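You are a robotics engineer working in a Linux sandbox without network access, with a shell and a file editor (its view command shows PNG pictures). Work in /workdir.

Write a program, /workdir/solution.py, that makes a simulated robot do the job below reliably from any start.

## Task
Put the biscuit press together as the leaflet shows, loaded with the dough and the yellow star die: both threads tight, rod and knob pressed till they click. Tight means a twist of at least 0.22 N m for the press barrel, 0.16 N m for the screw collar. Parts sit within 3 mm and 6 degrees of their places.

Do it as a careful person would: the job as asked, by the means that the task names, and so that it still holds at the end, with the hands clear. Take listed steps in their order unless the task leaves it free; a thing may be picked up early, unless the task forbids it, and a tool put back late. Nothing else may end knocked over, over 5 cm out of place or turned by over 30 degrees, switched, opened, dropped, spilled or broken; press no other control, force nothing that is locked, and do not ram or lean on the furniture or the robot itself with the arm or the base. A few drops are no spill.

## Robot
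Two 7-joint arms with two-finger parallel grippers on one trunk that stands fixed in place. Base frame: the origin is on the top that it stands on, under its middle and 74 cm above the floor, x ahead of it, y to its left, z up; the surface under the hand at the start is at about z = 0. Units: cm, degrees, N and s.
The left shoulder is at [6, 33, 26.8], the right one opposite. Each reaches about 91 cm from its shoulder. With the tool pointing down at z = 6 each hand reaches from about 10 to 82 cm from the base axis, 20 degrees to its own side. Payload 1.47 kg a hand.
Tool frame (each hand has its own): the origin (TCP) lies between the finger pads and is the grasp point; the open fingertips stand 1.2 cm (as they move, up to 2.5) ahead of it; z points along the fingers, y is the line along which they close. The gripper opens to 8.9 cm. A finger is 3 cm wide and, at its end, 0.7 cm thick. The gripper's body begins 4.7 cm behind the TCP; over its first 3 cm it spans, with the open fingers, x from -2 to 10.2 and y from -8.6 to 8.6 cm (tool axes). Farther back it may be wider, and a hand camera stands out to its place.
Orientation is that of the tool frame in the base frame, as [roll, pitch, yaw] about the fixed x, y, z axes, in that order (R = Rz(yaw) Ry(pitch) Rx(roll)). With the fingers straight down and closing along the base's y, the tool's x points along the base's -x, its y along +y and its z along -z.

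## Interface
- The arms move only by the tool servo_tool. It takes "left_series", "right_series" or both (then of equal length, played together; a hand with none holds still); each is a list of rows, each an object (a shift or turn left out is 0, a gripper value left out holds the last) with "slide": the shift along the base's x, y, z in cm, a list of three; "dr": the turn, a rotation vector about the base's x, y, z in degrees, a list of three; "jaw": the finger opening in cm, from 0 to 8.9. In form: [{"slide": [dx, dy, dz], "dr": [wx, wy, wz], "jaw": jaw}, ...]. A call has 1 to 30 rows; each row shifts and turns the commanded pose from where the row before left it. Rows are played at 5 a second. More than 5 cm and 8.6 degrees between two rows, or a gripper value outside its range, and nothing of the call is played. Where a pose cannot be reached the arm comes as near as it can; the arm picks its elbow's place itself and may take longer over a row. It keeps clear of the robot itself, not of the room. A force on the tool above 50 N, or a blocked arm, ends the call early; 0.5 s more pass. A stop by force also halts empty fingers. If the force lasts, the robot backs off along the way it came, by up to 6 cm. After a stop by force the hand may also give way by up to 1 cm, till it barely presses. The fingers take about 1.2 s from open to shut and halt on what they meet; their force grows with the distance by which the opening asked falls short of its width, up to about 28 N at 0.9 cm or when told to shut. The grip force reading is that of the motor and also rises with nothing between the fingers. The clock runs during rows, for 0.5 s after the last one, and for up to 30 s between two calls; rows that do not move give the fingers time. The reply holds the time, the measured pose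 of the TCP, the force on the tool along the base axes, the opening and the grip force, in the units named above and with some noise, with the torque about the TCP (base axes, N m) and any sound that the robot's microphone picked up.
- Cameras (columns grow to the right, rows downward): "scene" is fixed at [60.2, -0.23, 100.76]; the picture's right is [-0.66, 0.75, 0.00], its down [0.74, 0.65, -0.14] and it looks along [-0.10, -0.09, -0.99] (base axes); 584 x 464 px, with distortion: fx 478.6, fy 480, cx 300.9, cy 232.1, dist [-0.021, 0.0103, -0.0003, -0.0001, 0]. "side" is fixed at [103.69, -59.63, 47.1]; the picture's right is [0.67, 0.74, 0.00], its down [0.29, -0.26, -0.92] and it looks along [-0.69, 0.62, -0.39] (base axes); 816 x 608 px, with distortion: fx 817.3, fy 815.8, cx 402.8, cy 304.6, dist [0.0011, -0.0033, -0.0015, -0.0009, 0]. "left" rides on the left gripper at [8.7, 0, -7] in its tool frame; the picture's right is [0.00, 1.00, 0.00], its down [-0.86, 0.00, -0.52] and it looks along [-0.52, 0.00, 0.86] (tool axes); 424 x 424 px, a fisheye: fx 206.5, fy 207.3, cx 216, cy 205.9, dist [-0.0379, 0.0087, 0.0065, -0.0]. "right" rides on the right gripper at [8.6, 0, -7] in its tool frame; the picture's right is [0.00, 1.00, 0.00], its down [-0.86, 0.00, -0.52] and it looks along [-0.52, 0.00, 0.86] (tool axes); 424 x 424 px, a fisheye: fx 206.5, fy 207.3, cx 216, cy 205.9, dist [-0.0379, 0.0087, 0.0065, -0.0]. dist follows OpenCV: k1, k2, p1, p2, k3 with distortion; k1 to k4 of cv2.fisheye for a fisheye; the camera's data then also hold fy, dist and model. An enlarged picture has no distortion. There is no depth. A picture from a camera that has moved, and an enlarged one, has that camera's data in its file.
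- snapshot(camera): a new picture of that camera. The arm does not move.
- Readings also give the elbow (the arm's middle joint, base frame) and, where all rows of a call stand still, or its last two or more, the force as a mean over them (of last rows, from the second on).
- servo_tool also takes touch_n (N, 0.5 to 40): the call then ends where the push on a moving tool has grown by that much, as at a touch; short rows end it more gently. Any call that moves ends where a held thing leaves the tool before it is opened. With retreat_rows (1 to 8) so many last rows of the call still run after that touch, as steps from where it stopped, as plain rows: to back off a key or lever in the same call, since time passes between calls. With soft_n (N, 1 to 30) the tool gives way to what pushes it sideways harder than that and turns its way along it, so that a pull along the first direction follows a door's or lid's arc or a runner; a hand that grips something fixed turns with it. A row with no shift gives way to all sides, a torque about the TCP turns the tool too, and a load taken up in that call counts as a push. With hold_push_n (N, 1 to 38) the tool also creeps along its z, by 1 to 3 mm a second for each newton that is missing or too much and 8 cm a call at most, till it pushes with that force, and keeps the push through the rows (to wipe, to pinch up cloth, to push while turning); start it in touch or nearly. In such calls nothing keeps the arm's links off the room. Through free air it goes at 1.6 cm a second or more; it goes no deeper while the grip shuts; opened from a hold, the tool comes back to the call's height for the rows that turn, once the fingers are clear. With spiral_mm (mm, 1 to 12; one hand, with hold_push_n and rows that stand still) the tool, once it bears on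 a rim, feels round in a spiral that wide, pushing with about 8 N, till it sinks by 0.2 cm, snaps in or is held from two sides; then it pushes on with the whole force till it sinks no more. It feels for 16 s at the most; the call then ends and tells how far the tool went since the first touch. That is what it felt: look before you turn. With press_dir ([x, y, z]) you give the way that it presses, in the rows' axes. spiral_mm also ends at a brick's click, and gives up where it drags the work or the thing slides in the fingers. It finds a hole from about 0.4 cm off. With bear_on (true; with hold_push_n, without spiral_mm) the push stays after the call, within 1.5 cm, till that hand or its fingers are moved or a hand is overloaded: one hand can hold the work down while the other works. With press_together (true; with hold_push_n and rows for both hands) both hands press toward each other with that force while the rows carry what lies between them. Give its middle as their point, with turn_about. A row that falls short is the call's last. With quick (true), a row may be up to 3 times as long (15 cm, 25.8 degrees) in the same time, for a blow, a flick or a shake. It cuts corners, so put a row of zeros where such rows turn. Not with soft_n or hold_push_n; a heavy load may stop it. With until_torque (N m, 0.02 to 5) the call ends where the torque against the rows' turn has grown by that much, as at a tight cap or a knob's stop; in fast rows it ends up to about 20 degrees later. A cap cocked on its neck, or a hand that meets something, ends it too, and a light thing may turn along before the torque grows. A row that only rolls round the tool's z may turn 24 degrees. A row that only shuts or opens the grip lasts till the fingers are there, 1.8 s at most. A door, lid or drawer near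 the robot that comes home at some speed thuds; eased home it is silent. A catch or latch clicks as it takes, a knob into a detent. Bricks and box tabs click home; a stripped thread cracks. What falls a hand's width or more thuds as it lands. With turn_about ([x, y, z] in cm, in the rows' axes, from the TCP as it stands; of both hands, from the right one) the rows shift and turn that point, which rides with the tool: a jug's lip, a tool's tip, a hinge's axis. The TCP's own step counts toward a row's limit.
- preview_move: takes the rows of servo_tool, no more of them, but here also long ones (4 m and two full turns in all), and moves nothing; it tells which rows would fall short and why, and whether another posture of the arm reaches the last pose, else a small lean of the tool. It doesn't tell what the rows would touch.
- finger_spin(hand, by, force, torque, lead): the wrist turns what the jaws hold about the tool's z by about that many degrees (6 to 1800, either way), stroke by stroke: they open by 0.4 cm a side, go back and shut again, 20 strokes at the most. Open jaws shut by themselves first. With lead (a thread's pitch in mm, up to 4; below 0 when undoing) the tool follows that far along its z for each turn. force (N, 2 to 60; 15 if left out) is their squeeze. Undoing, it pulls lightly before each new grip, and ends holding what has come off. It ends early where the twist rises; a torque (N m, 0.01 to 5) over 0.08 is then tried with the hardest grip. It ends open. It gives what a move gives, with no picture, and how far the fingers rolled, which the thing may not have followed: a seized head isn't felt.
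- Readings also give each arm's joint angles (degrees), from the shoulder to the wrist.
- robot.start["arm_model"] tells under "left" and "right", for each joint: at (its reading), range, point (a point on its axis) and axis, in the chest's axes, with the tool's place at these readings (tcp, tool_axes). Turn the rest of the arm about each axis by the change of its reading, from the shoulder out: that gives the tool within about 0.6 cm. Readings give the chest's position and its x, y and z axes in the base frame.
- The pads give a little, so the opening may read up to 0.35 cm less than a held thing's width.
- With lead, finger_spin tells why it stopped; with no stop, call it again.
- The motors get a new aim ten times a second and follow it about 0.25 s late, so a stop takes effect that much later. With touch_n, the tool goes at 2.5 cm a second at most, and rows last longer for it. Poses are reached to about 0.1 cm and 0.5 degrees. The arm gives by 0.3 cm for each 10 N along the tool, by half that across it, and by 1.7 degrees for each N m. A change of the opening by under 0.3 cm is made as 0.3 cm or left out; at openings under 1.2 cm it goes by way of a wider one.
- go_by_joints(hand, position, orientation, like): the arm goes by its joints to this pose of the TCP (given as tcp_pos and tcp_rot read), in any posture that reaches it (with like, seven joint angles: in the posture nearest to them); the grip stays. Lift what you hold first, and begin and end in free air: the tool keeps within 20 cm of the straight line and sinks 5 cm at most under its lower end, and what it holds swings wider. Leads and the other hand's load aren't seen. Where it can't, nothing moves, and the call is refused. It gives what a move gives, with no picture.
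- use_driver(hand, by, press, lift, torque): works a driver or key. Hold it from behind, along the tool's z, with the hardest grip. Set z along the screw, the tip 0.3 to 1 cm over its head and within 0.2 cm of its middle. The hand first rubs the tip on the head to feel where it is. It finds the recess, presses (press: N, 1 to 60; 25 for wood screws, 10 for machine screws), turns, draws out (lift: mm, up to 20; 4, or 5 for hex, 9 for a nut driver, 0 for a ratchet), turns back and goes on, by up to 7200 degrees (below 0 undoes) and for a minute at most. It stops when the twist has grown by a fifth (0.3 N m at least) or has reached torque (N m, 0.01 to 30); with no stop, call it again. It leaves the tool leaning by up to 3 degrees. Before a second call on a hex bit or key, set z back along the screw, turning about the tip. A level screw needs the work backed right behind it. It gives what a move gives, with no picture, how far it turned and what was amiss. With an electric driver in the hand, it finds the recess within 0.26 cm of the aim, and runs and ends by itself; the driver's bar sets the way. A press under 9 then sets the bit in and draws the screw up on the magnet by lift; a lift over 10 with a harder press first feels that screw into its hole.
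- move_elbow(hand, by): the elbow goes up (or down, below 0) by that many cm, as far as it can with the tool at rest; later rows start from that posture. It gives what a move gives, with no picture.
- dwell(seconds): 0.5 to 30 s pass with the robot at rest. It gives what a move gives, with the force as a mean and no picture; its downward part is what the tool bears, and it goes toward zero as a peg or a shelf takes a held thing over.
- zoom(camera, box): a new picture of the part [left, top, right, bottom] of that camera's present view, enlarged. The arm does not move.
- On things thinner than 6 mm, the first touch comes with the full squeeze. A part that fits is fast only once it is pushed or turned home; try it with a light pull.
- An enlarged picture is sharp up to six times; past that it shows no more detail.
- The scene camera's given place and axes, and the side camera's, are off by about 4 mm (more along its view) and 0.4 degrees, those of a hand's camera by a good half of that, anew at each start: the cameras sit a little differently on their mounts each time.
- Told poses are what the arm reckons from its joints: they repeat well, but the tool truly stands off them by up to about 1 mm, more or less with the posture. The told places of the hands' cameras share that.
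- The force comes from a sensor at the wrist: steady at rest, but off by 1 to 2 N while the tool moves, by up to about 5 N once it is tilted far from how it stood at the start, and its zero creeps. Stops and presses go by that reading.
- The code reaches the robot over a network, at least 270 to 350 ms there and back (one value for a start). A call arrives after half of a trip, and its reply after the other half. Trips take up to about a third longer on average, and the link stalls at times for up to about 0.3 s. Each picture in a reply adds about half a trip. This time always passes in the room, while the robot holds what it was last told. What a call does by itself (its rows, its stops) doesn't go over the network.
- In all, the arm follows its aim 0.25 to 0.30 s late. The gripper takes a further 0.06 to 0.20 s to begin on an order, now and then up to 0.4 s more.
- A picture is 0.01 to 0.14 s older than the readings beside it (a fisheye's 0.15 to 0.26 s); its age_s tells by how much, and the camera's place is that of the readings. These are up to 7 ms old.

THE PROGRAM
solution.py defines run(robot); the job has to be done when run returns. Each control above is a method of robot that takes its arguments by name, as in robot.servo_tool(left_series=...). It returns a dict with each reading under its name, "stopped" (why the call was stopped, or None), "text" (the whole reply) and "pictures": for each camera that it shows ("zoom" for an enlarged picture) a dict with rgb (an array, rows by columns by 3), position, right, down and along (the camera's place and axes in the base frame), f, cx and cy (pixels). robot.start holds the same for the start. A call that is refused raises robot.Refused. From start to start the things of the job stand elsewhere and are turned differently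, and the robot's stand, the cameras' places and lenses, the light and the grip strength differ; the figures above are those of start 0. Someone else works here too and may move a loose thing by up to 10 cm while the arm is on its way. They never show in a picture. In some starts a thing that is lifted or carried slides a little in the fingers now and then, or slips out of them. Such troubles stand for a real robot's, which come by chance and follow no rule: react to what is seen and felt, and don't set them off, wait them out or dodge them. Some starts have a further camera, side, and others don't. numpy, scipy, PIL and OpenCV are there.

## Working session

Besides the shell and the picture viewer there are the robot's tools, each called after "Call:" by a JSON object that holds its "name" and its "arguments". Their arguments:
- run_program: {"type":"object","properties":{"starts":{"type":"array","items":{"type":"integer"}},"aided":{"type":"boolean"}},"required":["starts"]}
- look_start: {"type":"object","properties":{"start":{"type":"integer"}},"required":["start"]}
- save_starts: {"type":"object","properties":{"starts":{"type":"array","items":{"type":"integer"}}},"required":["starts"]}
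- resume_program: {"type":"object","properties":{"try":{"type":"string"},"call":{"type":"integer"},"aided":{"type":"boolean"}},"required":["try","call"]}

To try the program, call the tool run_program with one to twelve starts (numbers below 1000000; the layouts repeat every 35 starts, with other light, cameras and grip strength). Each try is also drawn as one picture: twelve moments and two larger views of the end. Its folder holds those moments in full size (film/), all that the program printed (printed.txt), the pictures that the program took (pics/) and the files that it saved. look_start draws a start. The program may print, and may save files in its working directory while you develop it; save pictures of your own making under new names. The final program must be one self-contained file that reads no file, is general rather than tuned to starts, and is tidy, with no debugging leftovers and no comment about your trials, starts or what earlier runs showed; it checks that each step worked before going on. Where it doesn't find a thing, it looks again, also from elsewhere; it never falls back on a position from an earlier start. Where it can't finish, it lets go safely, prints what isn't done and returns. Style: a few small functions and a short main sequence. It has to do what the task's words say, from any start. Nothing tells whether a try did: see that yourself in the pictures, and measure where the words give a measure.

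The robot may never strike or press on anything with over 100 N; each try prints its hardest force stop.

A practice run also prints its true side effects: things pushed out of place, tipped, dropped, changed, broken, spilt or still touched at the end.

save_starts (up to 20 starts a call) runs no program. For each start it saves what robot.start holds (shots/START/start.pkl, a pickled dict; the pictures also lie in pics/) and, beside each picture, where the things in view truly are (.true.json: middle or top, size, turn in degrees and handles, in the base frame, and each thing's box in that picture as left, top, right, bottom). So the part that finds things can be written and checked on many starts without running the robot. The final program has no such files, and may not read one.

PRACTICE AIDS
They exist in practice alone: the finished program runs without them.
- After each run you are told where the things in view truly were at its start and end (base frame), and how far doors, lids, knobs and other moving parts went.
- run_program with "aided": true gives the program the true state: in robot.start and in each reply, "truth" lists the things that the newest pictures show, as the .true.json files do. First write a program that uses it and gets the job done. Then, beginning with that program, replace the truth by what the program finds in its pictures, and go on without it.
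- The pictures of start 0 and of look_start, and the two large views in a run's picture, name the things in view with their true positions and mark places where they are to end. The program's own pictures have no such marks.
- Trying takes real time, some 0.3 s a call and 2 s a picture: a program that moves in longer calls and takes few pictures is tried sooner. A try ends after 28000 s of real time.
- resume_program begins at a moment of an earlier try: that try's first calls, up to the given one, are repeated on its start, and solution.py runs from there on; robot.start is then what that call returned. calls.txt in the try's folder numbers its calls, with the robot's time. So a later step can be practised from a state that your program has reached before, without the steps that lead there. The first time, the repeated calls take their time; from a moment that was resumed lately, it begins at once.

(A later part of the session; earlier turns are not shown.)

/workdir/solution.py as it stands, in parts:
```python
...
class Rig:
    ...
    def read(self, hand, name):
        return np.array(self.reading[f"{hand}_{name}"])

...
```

Call:
{"name": "run_program", "arguments": {"starts": [25,26,27,28,29,30,31,32,33,34]}}

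```text
start 25: the program ran to its end; ended at 1255 s after 579 calls; force stops 0; side effects: none; picture: runs/070_start25/film.png
truly, at the start (base frame, cm): press foot ring middle [43.2, -9.5, 1.7], turned 81.0 degrees; star die middle [51.7, -32.3, 2.4], turned 97.0 degrees; chilled dough log middle [39.3, -25.4, 4.1], turned 11.0 degrees; piston middle [55.4, 10.0, 2.8], turned 92.0 degrees; long spring middle [47.5, 13.0, 3.8], turned 35.0 degrees; press barrel middle [37.5, -39.3, 3.5], turned 86.0 degrees; plunger rod middle [38.0, 16.0, 6.3], turned 90.0 degrees; screw collar middle [35.8, 4.3, 2.3], turned -133.0 degrees; palm knob middle [42.9, 20.4, 2.6], turned 119.0 degrees; biscuit press leaflet middle [19.5, -3.1, 13.3], turned 89.0 degrees; plunger board middle [46.0, 11.0, 1.7], turned 90.0 degrees; flower die middle [54.9, -25.8, 2.4], turned 97.0 degrees; die board middle [47.2, -32.8, 1.0], turned 97.0 degrees; heart die middle [56.4, -37.7, 2.4], turned 97.0 degrees
truly, at the end (base frame, cm): press foot ring middle [42.8, -9.3, 1.7], turned 74.0 degrees; star die middle [42.7, -9.3, 1.8], turned -159.0 degrees; chilled dough log middle [42.6, -9.3, 5.2], turned 49.0 degrees; piston middle [42.8, -9.4, 10.1], turned 58.0 degrees; long spring middle [42.8, -9.4, 16.5], turned 0.0 degrees; press barrel middle [42.8, -9.3, 7.3], turned -36.0 degrees; plunger rod middle [42.8, -9.4, 15.6], turned 54.0 degrees; screw collar middle [42.8, -9.3, 12.5], turned -16.0 degrees; palm knob middle [42.8, -9.3, 21.2], turned 85.0 degrees; die board middle [47.2, -32.8, 1.0], turned 97.0 degrees; heart die middle [56.4, -37.7, 2.4], turned 97.0 degrees; flower die middle [54.9, -25.8, 2.4], turned 97.0 degrees; plunger board middle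 [46.0, 11.0, 1.7], turned 90.0 degrees; biscuit press leaflet middle [19.5, -3.1, 13.3], turned 89.0 degrees
The press is together.

start 26: the program ran to its end; ended at 1246 s after 603 calls; force stops 0; side effects: none; picture: runs/070_start26/film.png
truly, at the start (base frame, cm): press foot ring middle [46.5, 4.5, 1.7], turned 119.0 degrees; star die middle [50.7, -17.9, 2.4], turned 100.0 degrees; chilled dough log middle [36.1, -18.1, 4.1], turned 156.0 degrees; piston middle [53.9, 22.8, 2.8], turned 120.0 degrees; long spring middle [29.5, 34.0, 1.0], turned 54.0 degrees; press barrel middle [40.5, -27.1, 3.5], turned -158.0 degrees; plunger rod middle [37.0, 29.4, 6.3], turned 93.0 degrees; screw collar middle [45.5, 20.3, 2.3], turned 93.0 degrees; palm knob middle [45.6, 39.3, 1.6], turned -117.0 degrees; flower die middle [53.7, -11.3, 2.4], turned 100.0 degrees; heart die middle [55.7, -23.1, 2.4], turned 100.0 degrees; die board middle [46.3, -18.6, 1.0], turned 100.0 degrees; plunger board middle [45.3, 24.8, 1.7], turned 93.0 degrees; biscuit press leaflet middle [20.9, 8.5, 13.3], turned 90.0 degrees
truly, at the end (base frame, cm): press foot ring middle [46.6, 4.7, 1.7], turned 119.0 degrees; star die middle [46.6, 4.7, 1.8], turned -133.0 degrees; chilled dough log middle [46.5, 4.8, 5.2], turned -168.0 degrees; piston middle [46.6, 4.7, 10.1], turned 85.0 degrees; long spring middle [46.8, 4.7, 16.5], turned -92.0 degrees; press barrel middle [46.6, 4.7, 7.4], turned -17.0 degrees; plunger rod middle [46.6, 4.7, 15.6], turned 59.0 degrees; screw collar middle [46.6, 4.7, 12.5], turned -122.0 degrees; palm knob middle [46.6, 4.7, 21.2], turned -152.0 degrees; plunger board middle [45.3, 24.8, 1.7], turned 93.0 degrees; die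 board middle [46.3, -18.6, 1.0], turned 100.0 degrees; heart die middle [55.7, -23.1, 2.4], turned 100.0 degrees; biscuit press leaflet middle [20.9, 8.5, 13.3], turned 90.0 degrees; flower die middle [53.7, -11.3, 2.4], turned 100.0 degrees
The press is together.

start 27: the program ran to its end; ended at 1217 s after 587 calls; force stops 0; side effects: none; picture: runs/070_start27/film.png
truly, at the start (base frame, cm): press foot ring middle [42.2, -2.3, 1.7], turned 75.0 degrees; star die middle [50.4, -26.9, 2.4], turned 80.0 degrees; chilled dough log middle [37.4, -19.7, 4.1], turned 84.0 degrees; piston middle [58.0, 16.0, 2.5], turned -53.0 degrees; long spring middle [35.2, 22.6, 3.8], turned -177.0 degrees; press barrel middle [42.1, -30.0, 3.5], turned 104.0 degrees; plunger rod middle [37.2, 26.5, 6.3], turned 84.0 degrees; screw collar middle [48.1, 13.0, 2.3], turned 171.0 degrees; palm knob middle [43.6, 36.4, 1.6], turned 28.0 degrees; biscuit press leaflet middle [18.9, -1.6, 13.3], turned 93.0 degrees; plunger board middle [44.7, 20.8, 1.7], turned 84.0 degrees; die board middle [46.0, -26.1, 1.0], turned 80.0 degrees; flower die middle [55.4, -21.7, 2.4], turned 80.0 degrees; heart die middle [53.2, -33.5, 2.4], turned 80.0 degrees
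truly, at the end (base frame, cm): press foot ring middle [42.2, -2.4, 1.7], turned 73.0 degrees; star die middle [42.2, -2.4, 1.8], turned 38.0 degrees; chilled dough log middle [42.1, -2.3, 5.2], turned 113.0 degrees; piston middle [42.2, -2.4, 10.1], turned -79.0 degrees; long spring middle [42.2, -2.3, 16.5], turned 146.0 degrees; press barrel middle [42.2, -2.4, 7.4], turned -95.0 degrees; plunger rod middle [42.2, -2.4, 15.6], turned 2.0 degrees; screw collar middle [42.2, -2.4, 12.5], turned -46.0 degrees; palm knob middle [42.2, -2.4, 21.2], turned 93.0 degrees; heart die middle [53.2, -33.5, 2.4], turned 80.0 degrees; die board middle [46.0, -26.1, 1.0], turned 80.0 degrees; plunger board middle [44.7, 20.8, 1.7], turned 84.0 degrees; flower die middle [55.4, -21.7, 2.4], turned 80.0 degrees
The press is together.

start 28: the program ran to its end; ended at 1307 s after 612 calls; force stops 0; side effects: none; picture: runs/070_start28/film.png
truly, at the start (base frame, cm): press foot ring middle [46.3, 12.9, 1.7], turned 69.0 degrees; star die middle [51.3, -14.3, 2.4], turned 75.0 degrees; chilled dough log middle [45.6, -4.5, 4.1], turned -130.0 degrees; piston middle [36.9, 21.6, 2.8], turned -135.0 degrees; long spring middle [51.4, 30.5, 3.8], turned 10.0 degrees; press barrel middle [39.1, -11.3, 3.5], turned 27.0 degrees; plunger rod middle [37.0, 35.2, 6.3], turned 87.0 degrees; screw collar middle [57.4, 23.3, 2.1], turned -20.0 degrees; palm knob middle [48.2, 44.1, 1.6], turned -26.0 degrees; flower die middle [56.7, -9.6, 2.4], turned 75.0 degrees; die board middle [46.9, -13.2, 1.0], turned 75.0 degrees; biscuit press leaflet middle [18.5, 1.9, 13.3], turned 87.0 degrees; heart die middle [53.6, -21.1, 2.4], turned 75.0 degrees; plunger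 board middle [44.7, 29.7, 1.7], turned 87.0 degrees
truly, at the end (base frame, cm): press foot ring middle [46.5, 13.2, 1.7], turned 63.0 degrees; star die middle [46.5, 13.1, 1.8], turned 18.0 degrees; chilled dough log middle [46.5, 13.0, 5.2], turned -93.0 degrees; piston middle [46.5, 13.2, 10.1], turned -176.0 degrees; long spring middle [46.5, 13.2, 16.5], turned -31.0 degrees; press barrel middle [46.5, 13.2, 7.4], turned 15.0 degrees; plunger rod middle [46.5, 13.2, 15.6], turned 49.0 degrees; screw collar middle [46.5, 13.2, 12.5], turned 116.0 degrees; palm knob middle [46.5, 13.2, 21.2], turned -61.0 degrees; plunger board middle [44.7, 29.8, 1.7], turned 87.0 degrees; heart die middle [53.6, -21.1, 2.4], turned 75.0 degrees; die board middle [46.9, -13.2, 1.0], turned 75.0 degrees
Setback: there is no room to turn the barrel.
The press is together.

start 29: the program ran to its end; ended at 1273 s after 596 calls; force stops 0; side effects: none; picture: runs/070_start29/film.png
truly, at the start (base frame, cm): press foot ring middle [47.5, -0.4, 1.7], turned 78.0 degrees; star die middle [50.2, -16.9, 2.4], turned 93.0 degrees; chilled dough log middle [40.0, -9.9, 4.1], turned 137.0 degrees; piston middle [59.8, 23.3, 2.4], turned -104.0 degrees; long spring middle [41.0, 22.3, 3.8], turned 90.0 degrees; press barrel middle [43.7, -24.4, 3.5], turned 97.0 degrees; plunger rod middle [38.0, 31.0, 6.3], turned 90.0 degrees; screw collar middle [37.2, 36.2, 2.1], turned -90.0 degrees; palm knob middle [46.0, 31.1, 2.6], turned -113.0 degrees; flower die middle [53.9, -10.7, 2.4], turned 93.0 degrees; heart die middle [54.5, -22.7, 2.4], turned 93.0 degrees; die board middle [45.7, -17.1, 1.0], turned 93.0 degrees; plunger board middle [46.0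, 26.0, 1.7], turned 90.0 degrees; biscuit press leaflet middle [19.4, -1.0, 13.3], turned 91.0 degrees
truly, at the end (base frame, cm): press foot ring middle [47.5, -0.4, 1.7], turned 76.0 degrees; star die middle [47.4, -0.3, 1.8], turned -139.0 degrees; chilled dough log middle [47.4, -0.3, 5.2], turned 172.0 degrees; piston middle [47.5, -0.4, 10.1], turned -145.0 degrees; long spring middle [47.5, -0.3, 16.5], turned 56.0 degrees; press barrel middle [47.5, -0.4, 7.4], turned -26.0 degrees; plunger rod middle [47.5, -0.4, 15.6], turned 52.0 degrees; screw collar middle [47.5, -0.4, 12.5], turned 111.0 degrees; palm knob middle [47.5, -0.4, 21.2], turned -149.0 degrees; plunger board middle [46.0, 26.0, 1.7], turned 90.0 degrees; heart die middle [54.5, -22.7, 2.4], turned 93.0 degrees; die board middle [45.7, -17.1, 1.0], turned 93.0 degrees; flower die middle [53.9, -10.7, 2.4], turned 93.0 degrees
The press is together.

start 30: the program ran to its end; ended at 1143 s after 540 calls; force stops 0; side effects: none; picture: runs/070_start30/film.png
truly, at the start (base frame, cm): press foot ring middle [45.3, 3.2, 1.7], turned 109.0 degrees; star die middle [50.0, -24.0, 2.4], turned 82.0 degrees; chilled dough log middle [43.8, -17.1, 4.1], turned 93.0 degrees; piston middle [59.8, 14.6, 2.4], turned -145.0 degrees; long spring middle [35.4, 14.2, 3.8], turned 8.0 degrees; press barrel middle [37.1, -30.0, 3.5], turned 115.0 degrees; plunger rod middle [38.0, 26.0, 6.3], turned 90.0 degrees; screw collar middle [46.6, 20.5, 2.3], turned -74.0 degrees; palm knob middle [53.0, 29.9, 2.6], turned -143.0 degrees; biscuit press leaflet middle [18.4, -1.1, 13.3], turned 95.0 degrees; plunger board middle [46.0, 21.0, 1.7], turned 90.0 degrees; flower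 die middle [54.9, -18.7, 2.4], turned 82.0 degrees; die board middle [45.6, -23.4, 1.0], turned 82.0 degrees; heart die middle [53.1, -30.6, 2.4], turned 82.0 degrees
truly, at the end (base frame, cm): press foot ring middle [44.9, 3.1, 1.7], turned 112.0 degrees; star die middle [44.9, 3.1, 1.8], turned 49.0 degrees; chilled dough log middle [45.1, 3.1, 5.2], turned 142.0 degrees; piston middle [44.9, 3.1, 10.1], turned -177.0 degrees; long spring middle [44.9, 3.1, 16.5], turned -29.0 degrees; press barrel middle [44.9, 3.1, 7.4], turned -15.0 degrees; plunger rod middle [44.9, 3.1, 15.6], turned 55.0 degrees; screw collar middle [44.9, 3.1, 12.5], turned 71.0 degrees; palm knob middle [44.9, 3.1, 21.2], turned 179.0 degrees; heart die middle [53.1, -30.6, 2.4], turned 82.0 degrees; die board middle [45.6, -23.4, 1.0], turned 82.0 degrees; plunger board middle [46.0, 20.9, 1.7], turned 90.0 degrees; flower die middle [54.9, -18.7, 2.4], turned 82.0 degrees
The press is together.

start 31: the program ran to its end; ended at 1202 s after 585 calls; force stops 0; side effects: none; picture: runs/070_start31/film.png
truly, at the start (base frame, cm): press foot ring middle [45.4, 4.7, 1.7], turned 97.0 degrees; star die middle [50.0, -16.3, 2.4], turned 98.0 degrees; chilled dough log middle [27.9, -25.2, 2.0], turned 95.0 degrees; piston middle [35.1, 24.6, 2.8], turned 41.0 degrees; long spring middle [35.2, 19.1, 3.8], turned -93.0 degrees; press barrel middle [41.3, -24.0, 3.5], turned 93.0 degrees; plunger rod middle [38.0, 31.0, 6.3], turned 90.0 degrees; screw collar middle [46.0, 17.2, 2.3], turned -46.0 degrees; palm knob middle [48.5, 38.7, 1.6], turned -177.0 degrees; plunger board middle [46.0, 26.0, 1.7], turned 90.0 degrees; flower die middle [53.1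, -9.8, 2.4], turned 98.0 degrees; die board middle [45.5, -17.0, 1.0], turned 98.0 degrees; biscuit press leaflet middle [19.3, 1.8, 13.3], turned 90.0 degrees; heart die middle [54.8, -21.7, 2.4], turned 98.0 degrees
truly, at the end (base frame, cm): press foot ring middle [45.5, 4.7, 1.7], turned 96.0 degrees; star die middle [45.5, 4.8, 1.8], turned -156.0 degrees; chilled dough log middle [45.5, 4.6, 5.2], turned -70.0 degrees; piston middle [45.5, 4.7, 10.1], turned 68.0 degrees; long spring middle [45.4, 4.6, 16.5], turned -129.0 degrees; press barrel middle [45.5, 4.7, 7.4], turned -101.0 degrees; plunger rod middle [45.5, 4.7, 15.6], turned 55.0 degrees; screw collar middle [45.5, 4.7, 12.5], turned 98.0 degrees; palm knob middle [45.5, 4.7, 21.2], turned 159.0 degrees; plunger board middle [46.0, 26.0, 1.7], turned 90.0 degrees; heart die middle [54.8, -21.7, 2.4], turned 98.0 degrees; die board middle [45.5, -17.0, 1.0], turned 98.0 degrees; flower die middle [53.1, -9.8, 2.4], turned 98.0 degrees
Setback: the knob slipped from the fingers.
Setback: the knob is no longer where it was.
The press is together.

start 32: the program ran to its end; ended at 1277 s after 617 calls; force stops 0; side effects: none; picture: runs/070_start32/film.png
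truly, at the start (base frame, cm): press foot ring middle [46.6, -0.3, 1.7], turned 71.0 degrees; star die middle [49.6, -19.2, 2.4], turned 100.0 degrees; chilled dough log middle [36.2, -31.2, 4.1], turned -9.0 degrees; piston middle [49.6, 16.6, 2.8], turned -89.0 degrees; long spring middle [54.5, 11.8, 3.8], turned 121.0 degrees; press barrel middle [43.8, -25.6, 3.5], turned -52.0 degrees; plunger rod middle [38.0, 26.0, 6.3], turned 90.0 degrees; screw collar middle [32.4, 28.5, 1.9], turned -85.0 degrees; palm knob middle [46.2, 27.3, 2.6], turned 46.0 degrees; flower die middle [52.5, -12.5, 2.4], turned 100.0 degrees; die board middle [45.2, -20.0, 1.0], turned 100.0 degrees; heart die middle [54.6, -24.3, 2.4], turned 100.0 degrees; plunger board middle [46.0, 21.0, 1.7], turned 90.0 degrees; biscuit press leaflet middle [18.4, 1.4, 13.3], turned 89.0 degrees
truly, at the end (base frame, cm): press foot ring middle [46.8, -0.3, 1.7], turned 62.0 degrees; star die middle [46.8, -0.2, 1.8], turned -160.0 degrees; chilled dough log middle [46.9, -0.4, 5.2], turned 7.0 degrees; piston middle [46.9, -0.3, 10.1], turned -124.0 degrees; long spring middle [46.9, -0.3, 16.5], turned 85.0 degrees; press barrel middle [46.8, -0.3, 7.4], turned 11.0 degrees; plunger rod middle [46.9, -0.3, 15.6], turned 53.0 degrees; screw collar middle [46.8, -0.3, 12.5], turned -110.0 degrees; palm knob middle [46.9, -0.3, 21.2], turned 11.0 degrees; plunger board middle [46.0, 21.0, 1.7], turned 90.0 degrees; die board middle [45.2, -20.0, 1.0], turned 100.0 degrees; heart die middle [54.6, -24.4, 2.4], turned 100.0 degrees; flower die middle [52.5, -12.5, 2.4], turned 100.0 degrees
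Setback: go_by_joints was refused: it found no way there; nothing moved.
Setback: there is no free way for the arm.
Setback: there is no free way for the arm.
The press is together.

start 33: the program ran to its end; ended at 1170 s after 549 calls; force stops 0; side effects: none; picture: runs/070_start33/film.png
truly, at the start (base frame, cm): press foot ring middle [42.5, -3.4, 1.7], turned 57.0 degrees; star die middle [49.2, -23.6, 2.4], turned 85.0 degrees; chilled dough log middle [40.0, -13.6, 4.1], turned -16.0 degrees; piston middle [43.3, 22.6, 2.8], turned 153.0 degrees; long spring middle [35.1, 23.6, 3.8], turned -158.0 degrees; press barrel middle [34.4, -30.0, 3.5], turned 58.0 degrees; plunger rod middle [38.1, 27.5, 6.3], turned 84.0 degrees; screw collar middle [44.6, 13.7, 2.3], turned 43.0 degrees; palm knob middle [46.5, 30.5, 2.6], turned -166.0 degrees; biscuit press leaflet middle [18.8, 0.8, 13.3], turned 90.0 degrees; flower die middle [53.7, -18.0, 2.4], turned 85.0 degrees; plunger board middle [45.6, 21.7, 1.7], turned 84.0 degrees; die board middle [44.7, -23.2, 1.0], turned 85.0 degrees; heart die middle [52.7, -29.9, 2.4], turned 85.0 degrees
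truly, at the end (base frame, cm): press foot ring middle [42.6, -3.6, 1.7], turned 58.0 degrees; star die middle [42.7, -3.6, 1.8], turned -146.0 degrees; chilled dough log middle [42.7, -3.7, 5.2], turned -7.0 degrees; piston middle [42.6, -3.5, 10.1], turned 115.0 degrees; long spring middle [42.6, -3.5, 16.5], turned 167.0 degrees; press barrel middle [42.6, -3.6, 7.4], turned -45.0 degrees; plunger rod middle [42.6, -3.5, 15.6], turned 17.0 degrees; screw collar middle [42.6, -3.6, 12.5], turned -172.0 degrees; palm knob middle [42.6, -3.5, 21.2], turned 158.0 degrees; heart die middle [52.7, -29.9, 2.4], turned 85.0 degrees; die board middle [44.7, -23.2, 1.0], turned 85.0 degrees; plunger board middle [45.5, 21.7, 1.7], turned 84.0 degrees; flower die middle [53.7, -18.0, 2.4], turned 85.0 degrees
truly, parts that move: bakery box front wall turns from 90 (shut) to 0 (open) degrees: 0 at the start, 0 to 0 on the way, 0 at the end
The press is together.

start 34: the program ran to its end; ended at 1255 s after 582 calls; force stops 0; side effects: none; picture: runs/070_start34/film.png
truly, at the start (base frame, cm): press foot ring middle [48.6, 0.7, 1.7], turned 77.0 degrees; star die middle [50.7, -25.1, 2.4], turned 95.0 degrees; chilled dough log middle [42.8, -25.6, 4.1], turned -161.0 degrees; piston middle [49.2, 12.2, 2.8], turned 70.0 degrees; long spring middle [55.6, 13.0, 3.8], turned -175.0 degrees; press barrel middle [35.8, -31.5, 3.5], turned 117.0 degrees; plunger rod middle [38.6, 25.9, 6.3], turned 91.0 degrees; screw collar middle [38.5, 10.8, 2.1], turned 2.0 degrees; palm knob middle [42.2, 37.6, 1.6], turned -16.0 degrees; plunger board middle [46.6, 21.1, 1.7], turned 91.0 degrees; biscuit press leaflet middle [19.4, -1.1, 13.3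], turned 96.0 degrees; flower die middle [54.2, -18.8, 2.4], turned 95.0 degrees; die board middle [46.3, -25.4, 1.0], turned 95.0 degrees; heart die middle [55.2, -30.7, 2.4], turned 95.0 degrees
truly, at the end (base frame, cm): press foot ring middle [49.1, 0.7, 1.7], turned 74.0 degrees; star die middle [49.2, 0.7, 1.8], turned 157.0 degrees; chilled dough log middle [49.2, 0.6, 5.2], turned -135.0 degrees; piston middle [49.1, 0.7, 10.1], turned 38.0 degrees; long spring middle [49.2, 0.6, 16.5], turned 146.0 degrees; press barrel middle [49.1, 0.7, 7.4], turned -50.0 degrees; plunger rod middle [49.1, 0.7, 15.6], turned 53.0 degrees; screw collar middle [49.1, 0.7, 12.5], turned 135.0 degrees; palm knob middle [49.1, 0.7, 21.2], turned 139.0 degrees; die board middle [46.3, -25.4, 1.0], turned 95.0 degrees; heart die middle [55.2, -30.7, 2.4], turned 95.0 degrees; plunger board middle [46.6, 21.1, 1.7], turned 91.0 degrees; flower die middle [54.2, -18.8, 2.4], turned 95.0 degrees
The press is together.
```

```bash
cd /workdir && cmp solution.py sol_v5.py && cmp solution.py runs/070_start25/solution.py && echo same; cat > /tmp/c.py <<'E'
import cv2,glob,numpy as np
ims=[]
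for s in range(25,35):
    z=sorted(glob.glob(f'runs/070_start{s}/pics/*_zoom.png'),key=lambda f:int(f.split('/')[-1].split('_')[0]))[-1]
    a=cv2.resize(cv2.imread(sorted(glob.glob(f'runs/070_start{s}/film/*.png'))[-1]),(330,262)); b=cv2.resize(cv2.imread(z)[::-1,::-1],(330,330))
    i=np.vstack([a,b]); cv2.putText(i,str(s),(4,20),0,.7,(0,255,0),2); ims.append(i)
cv2.imwrite('v/a.jpg',np.vstack([np.hstack(ims[:5]),np.hstack(ims[5:])]))
E
python3 - < /tmp/c.py; grep -n -i "refus" runs/070_start32/calls.txt | head; cat runs/070_start32/printed.txt
```

```text
same
Setback: go_by_joints was refused: it found no way there; nothing moved.
Setback: there is no free way for the arm.
Setback: there is no free way for the arm.
The press is together.
```

View /workdir/v/a.jpg

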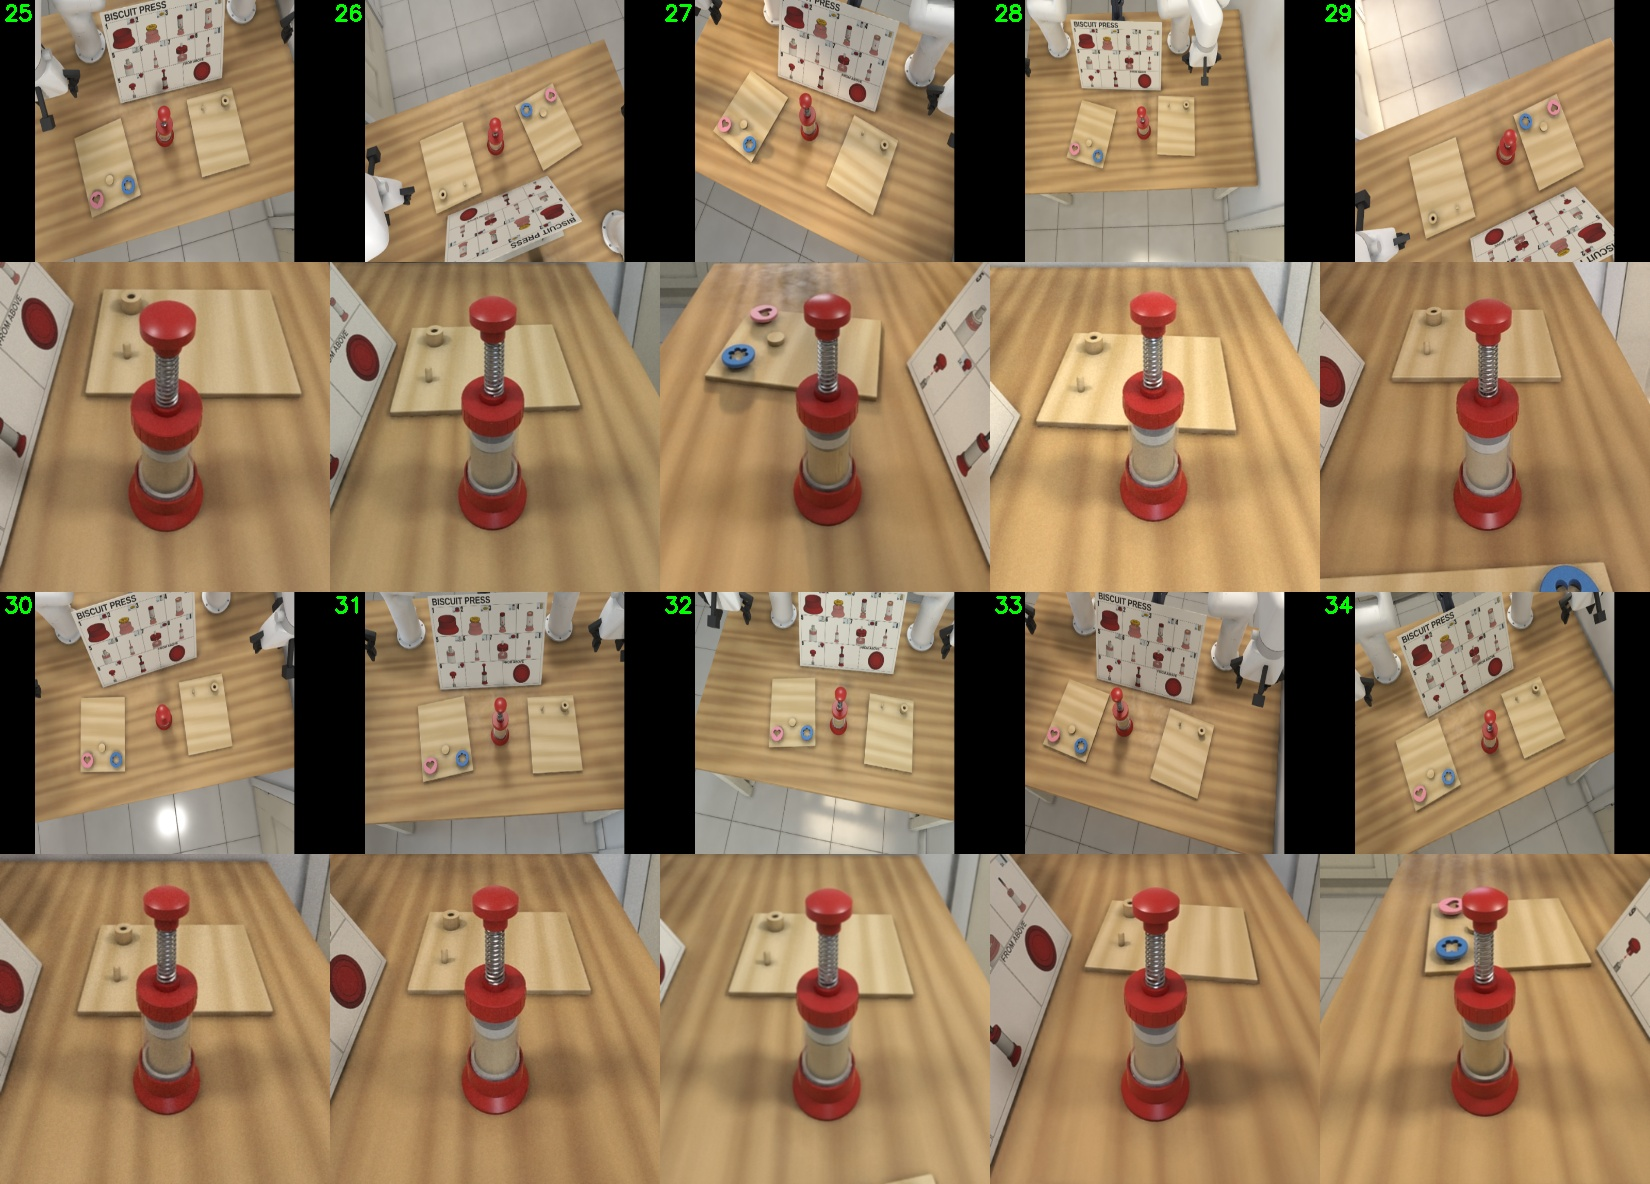

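```bash
cd /workdir && cmp solution.py sol_v5.py && echo same && wc -l solution.py && python -c "import ast;ast.parse(open('solution.py').read());print('ok')" && grep -nE "truth|open\(|imwrite|pickle|np\.load|np\.save" solution.py; ls -la v/a.jpg
```

```text
same
1641 solution.py
ok
-rw-r--r-- 1 agent agent 539504 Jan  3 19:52 v/a.jpg
```

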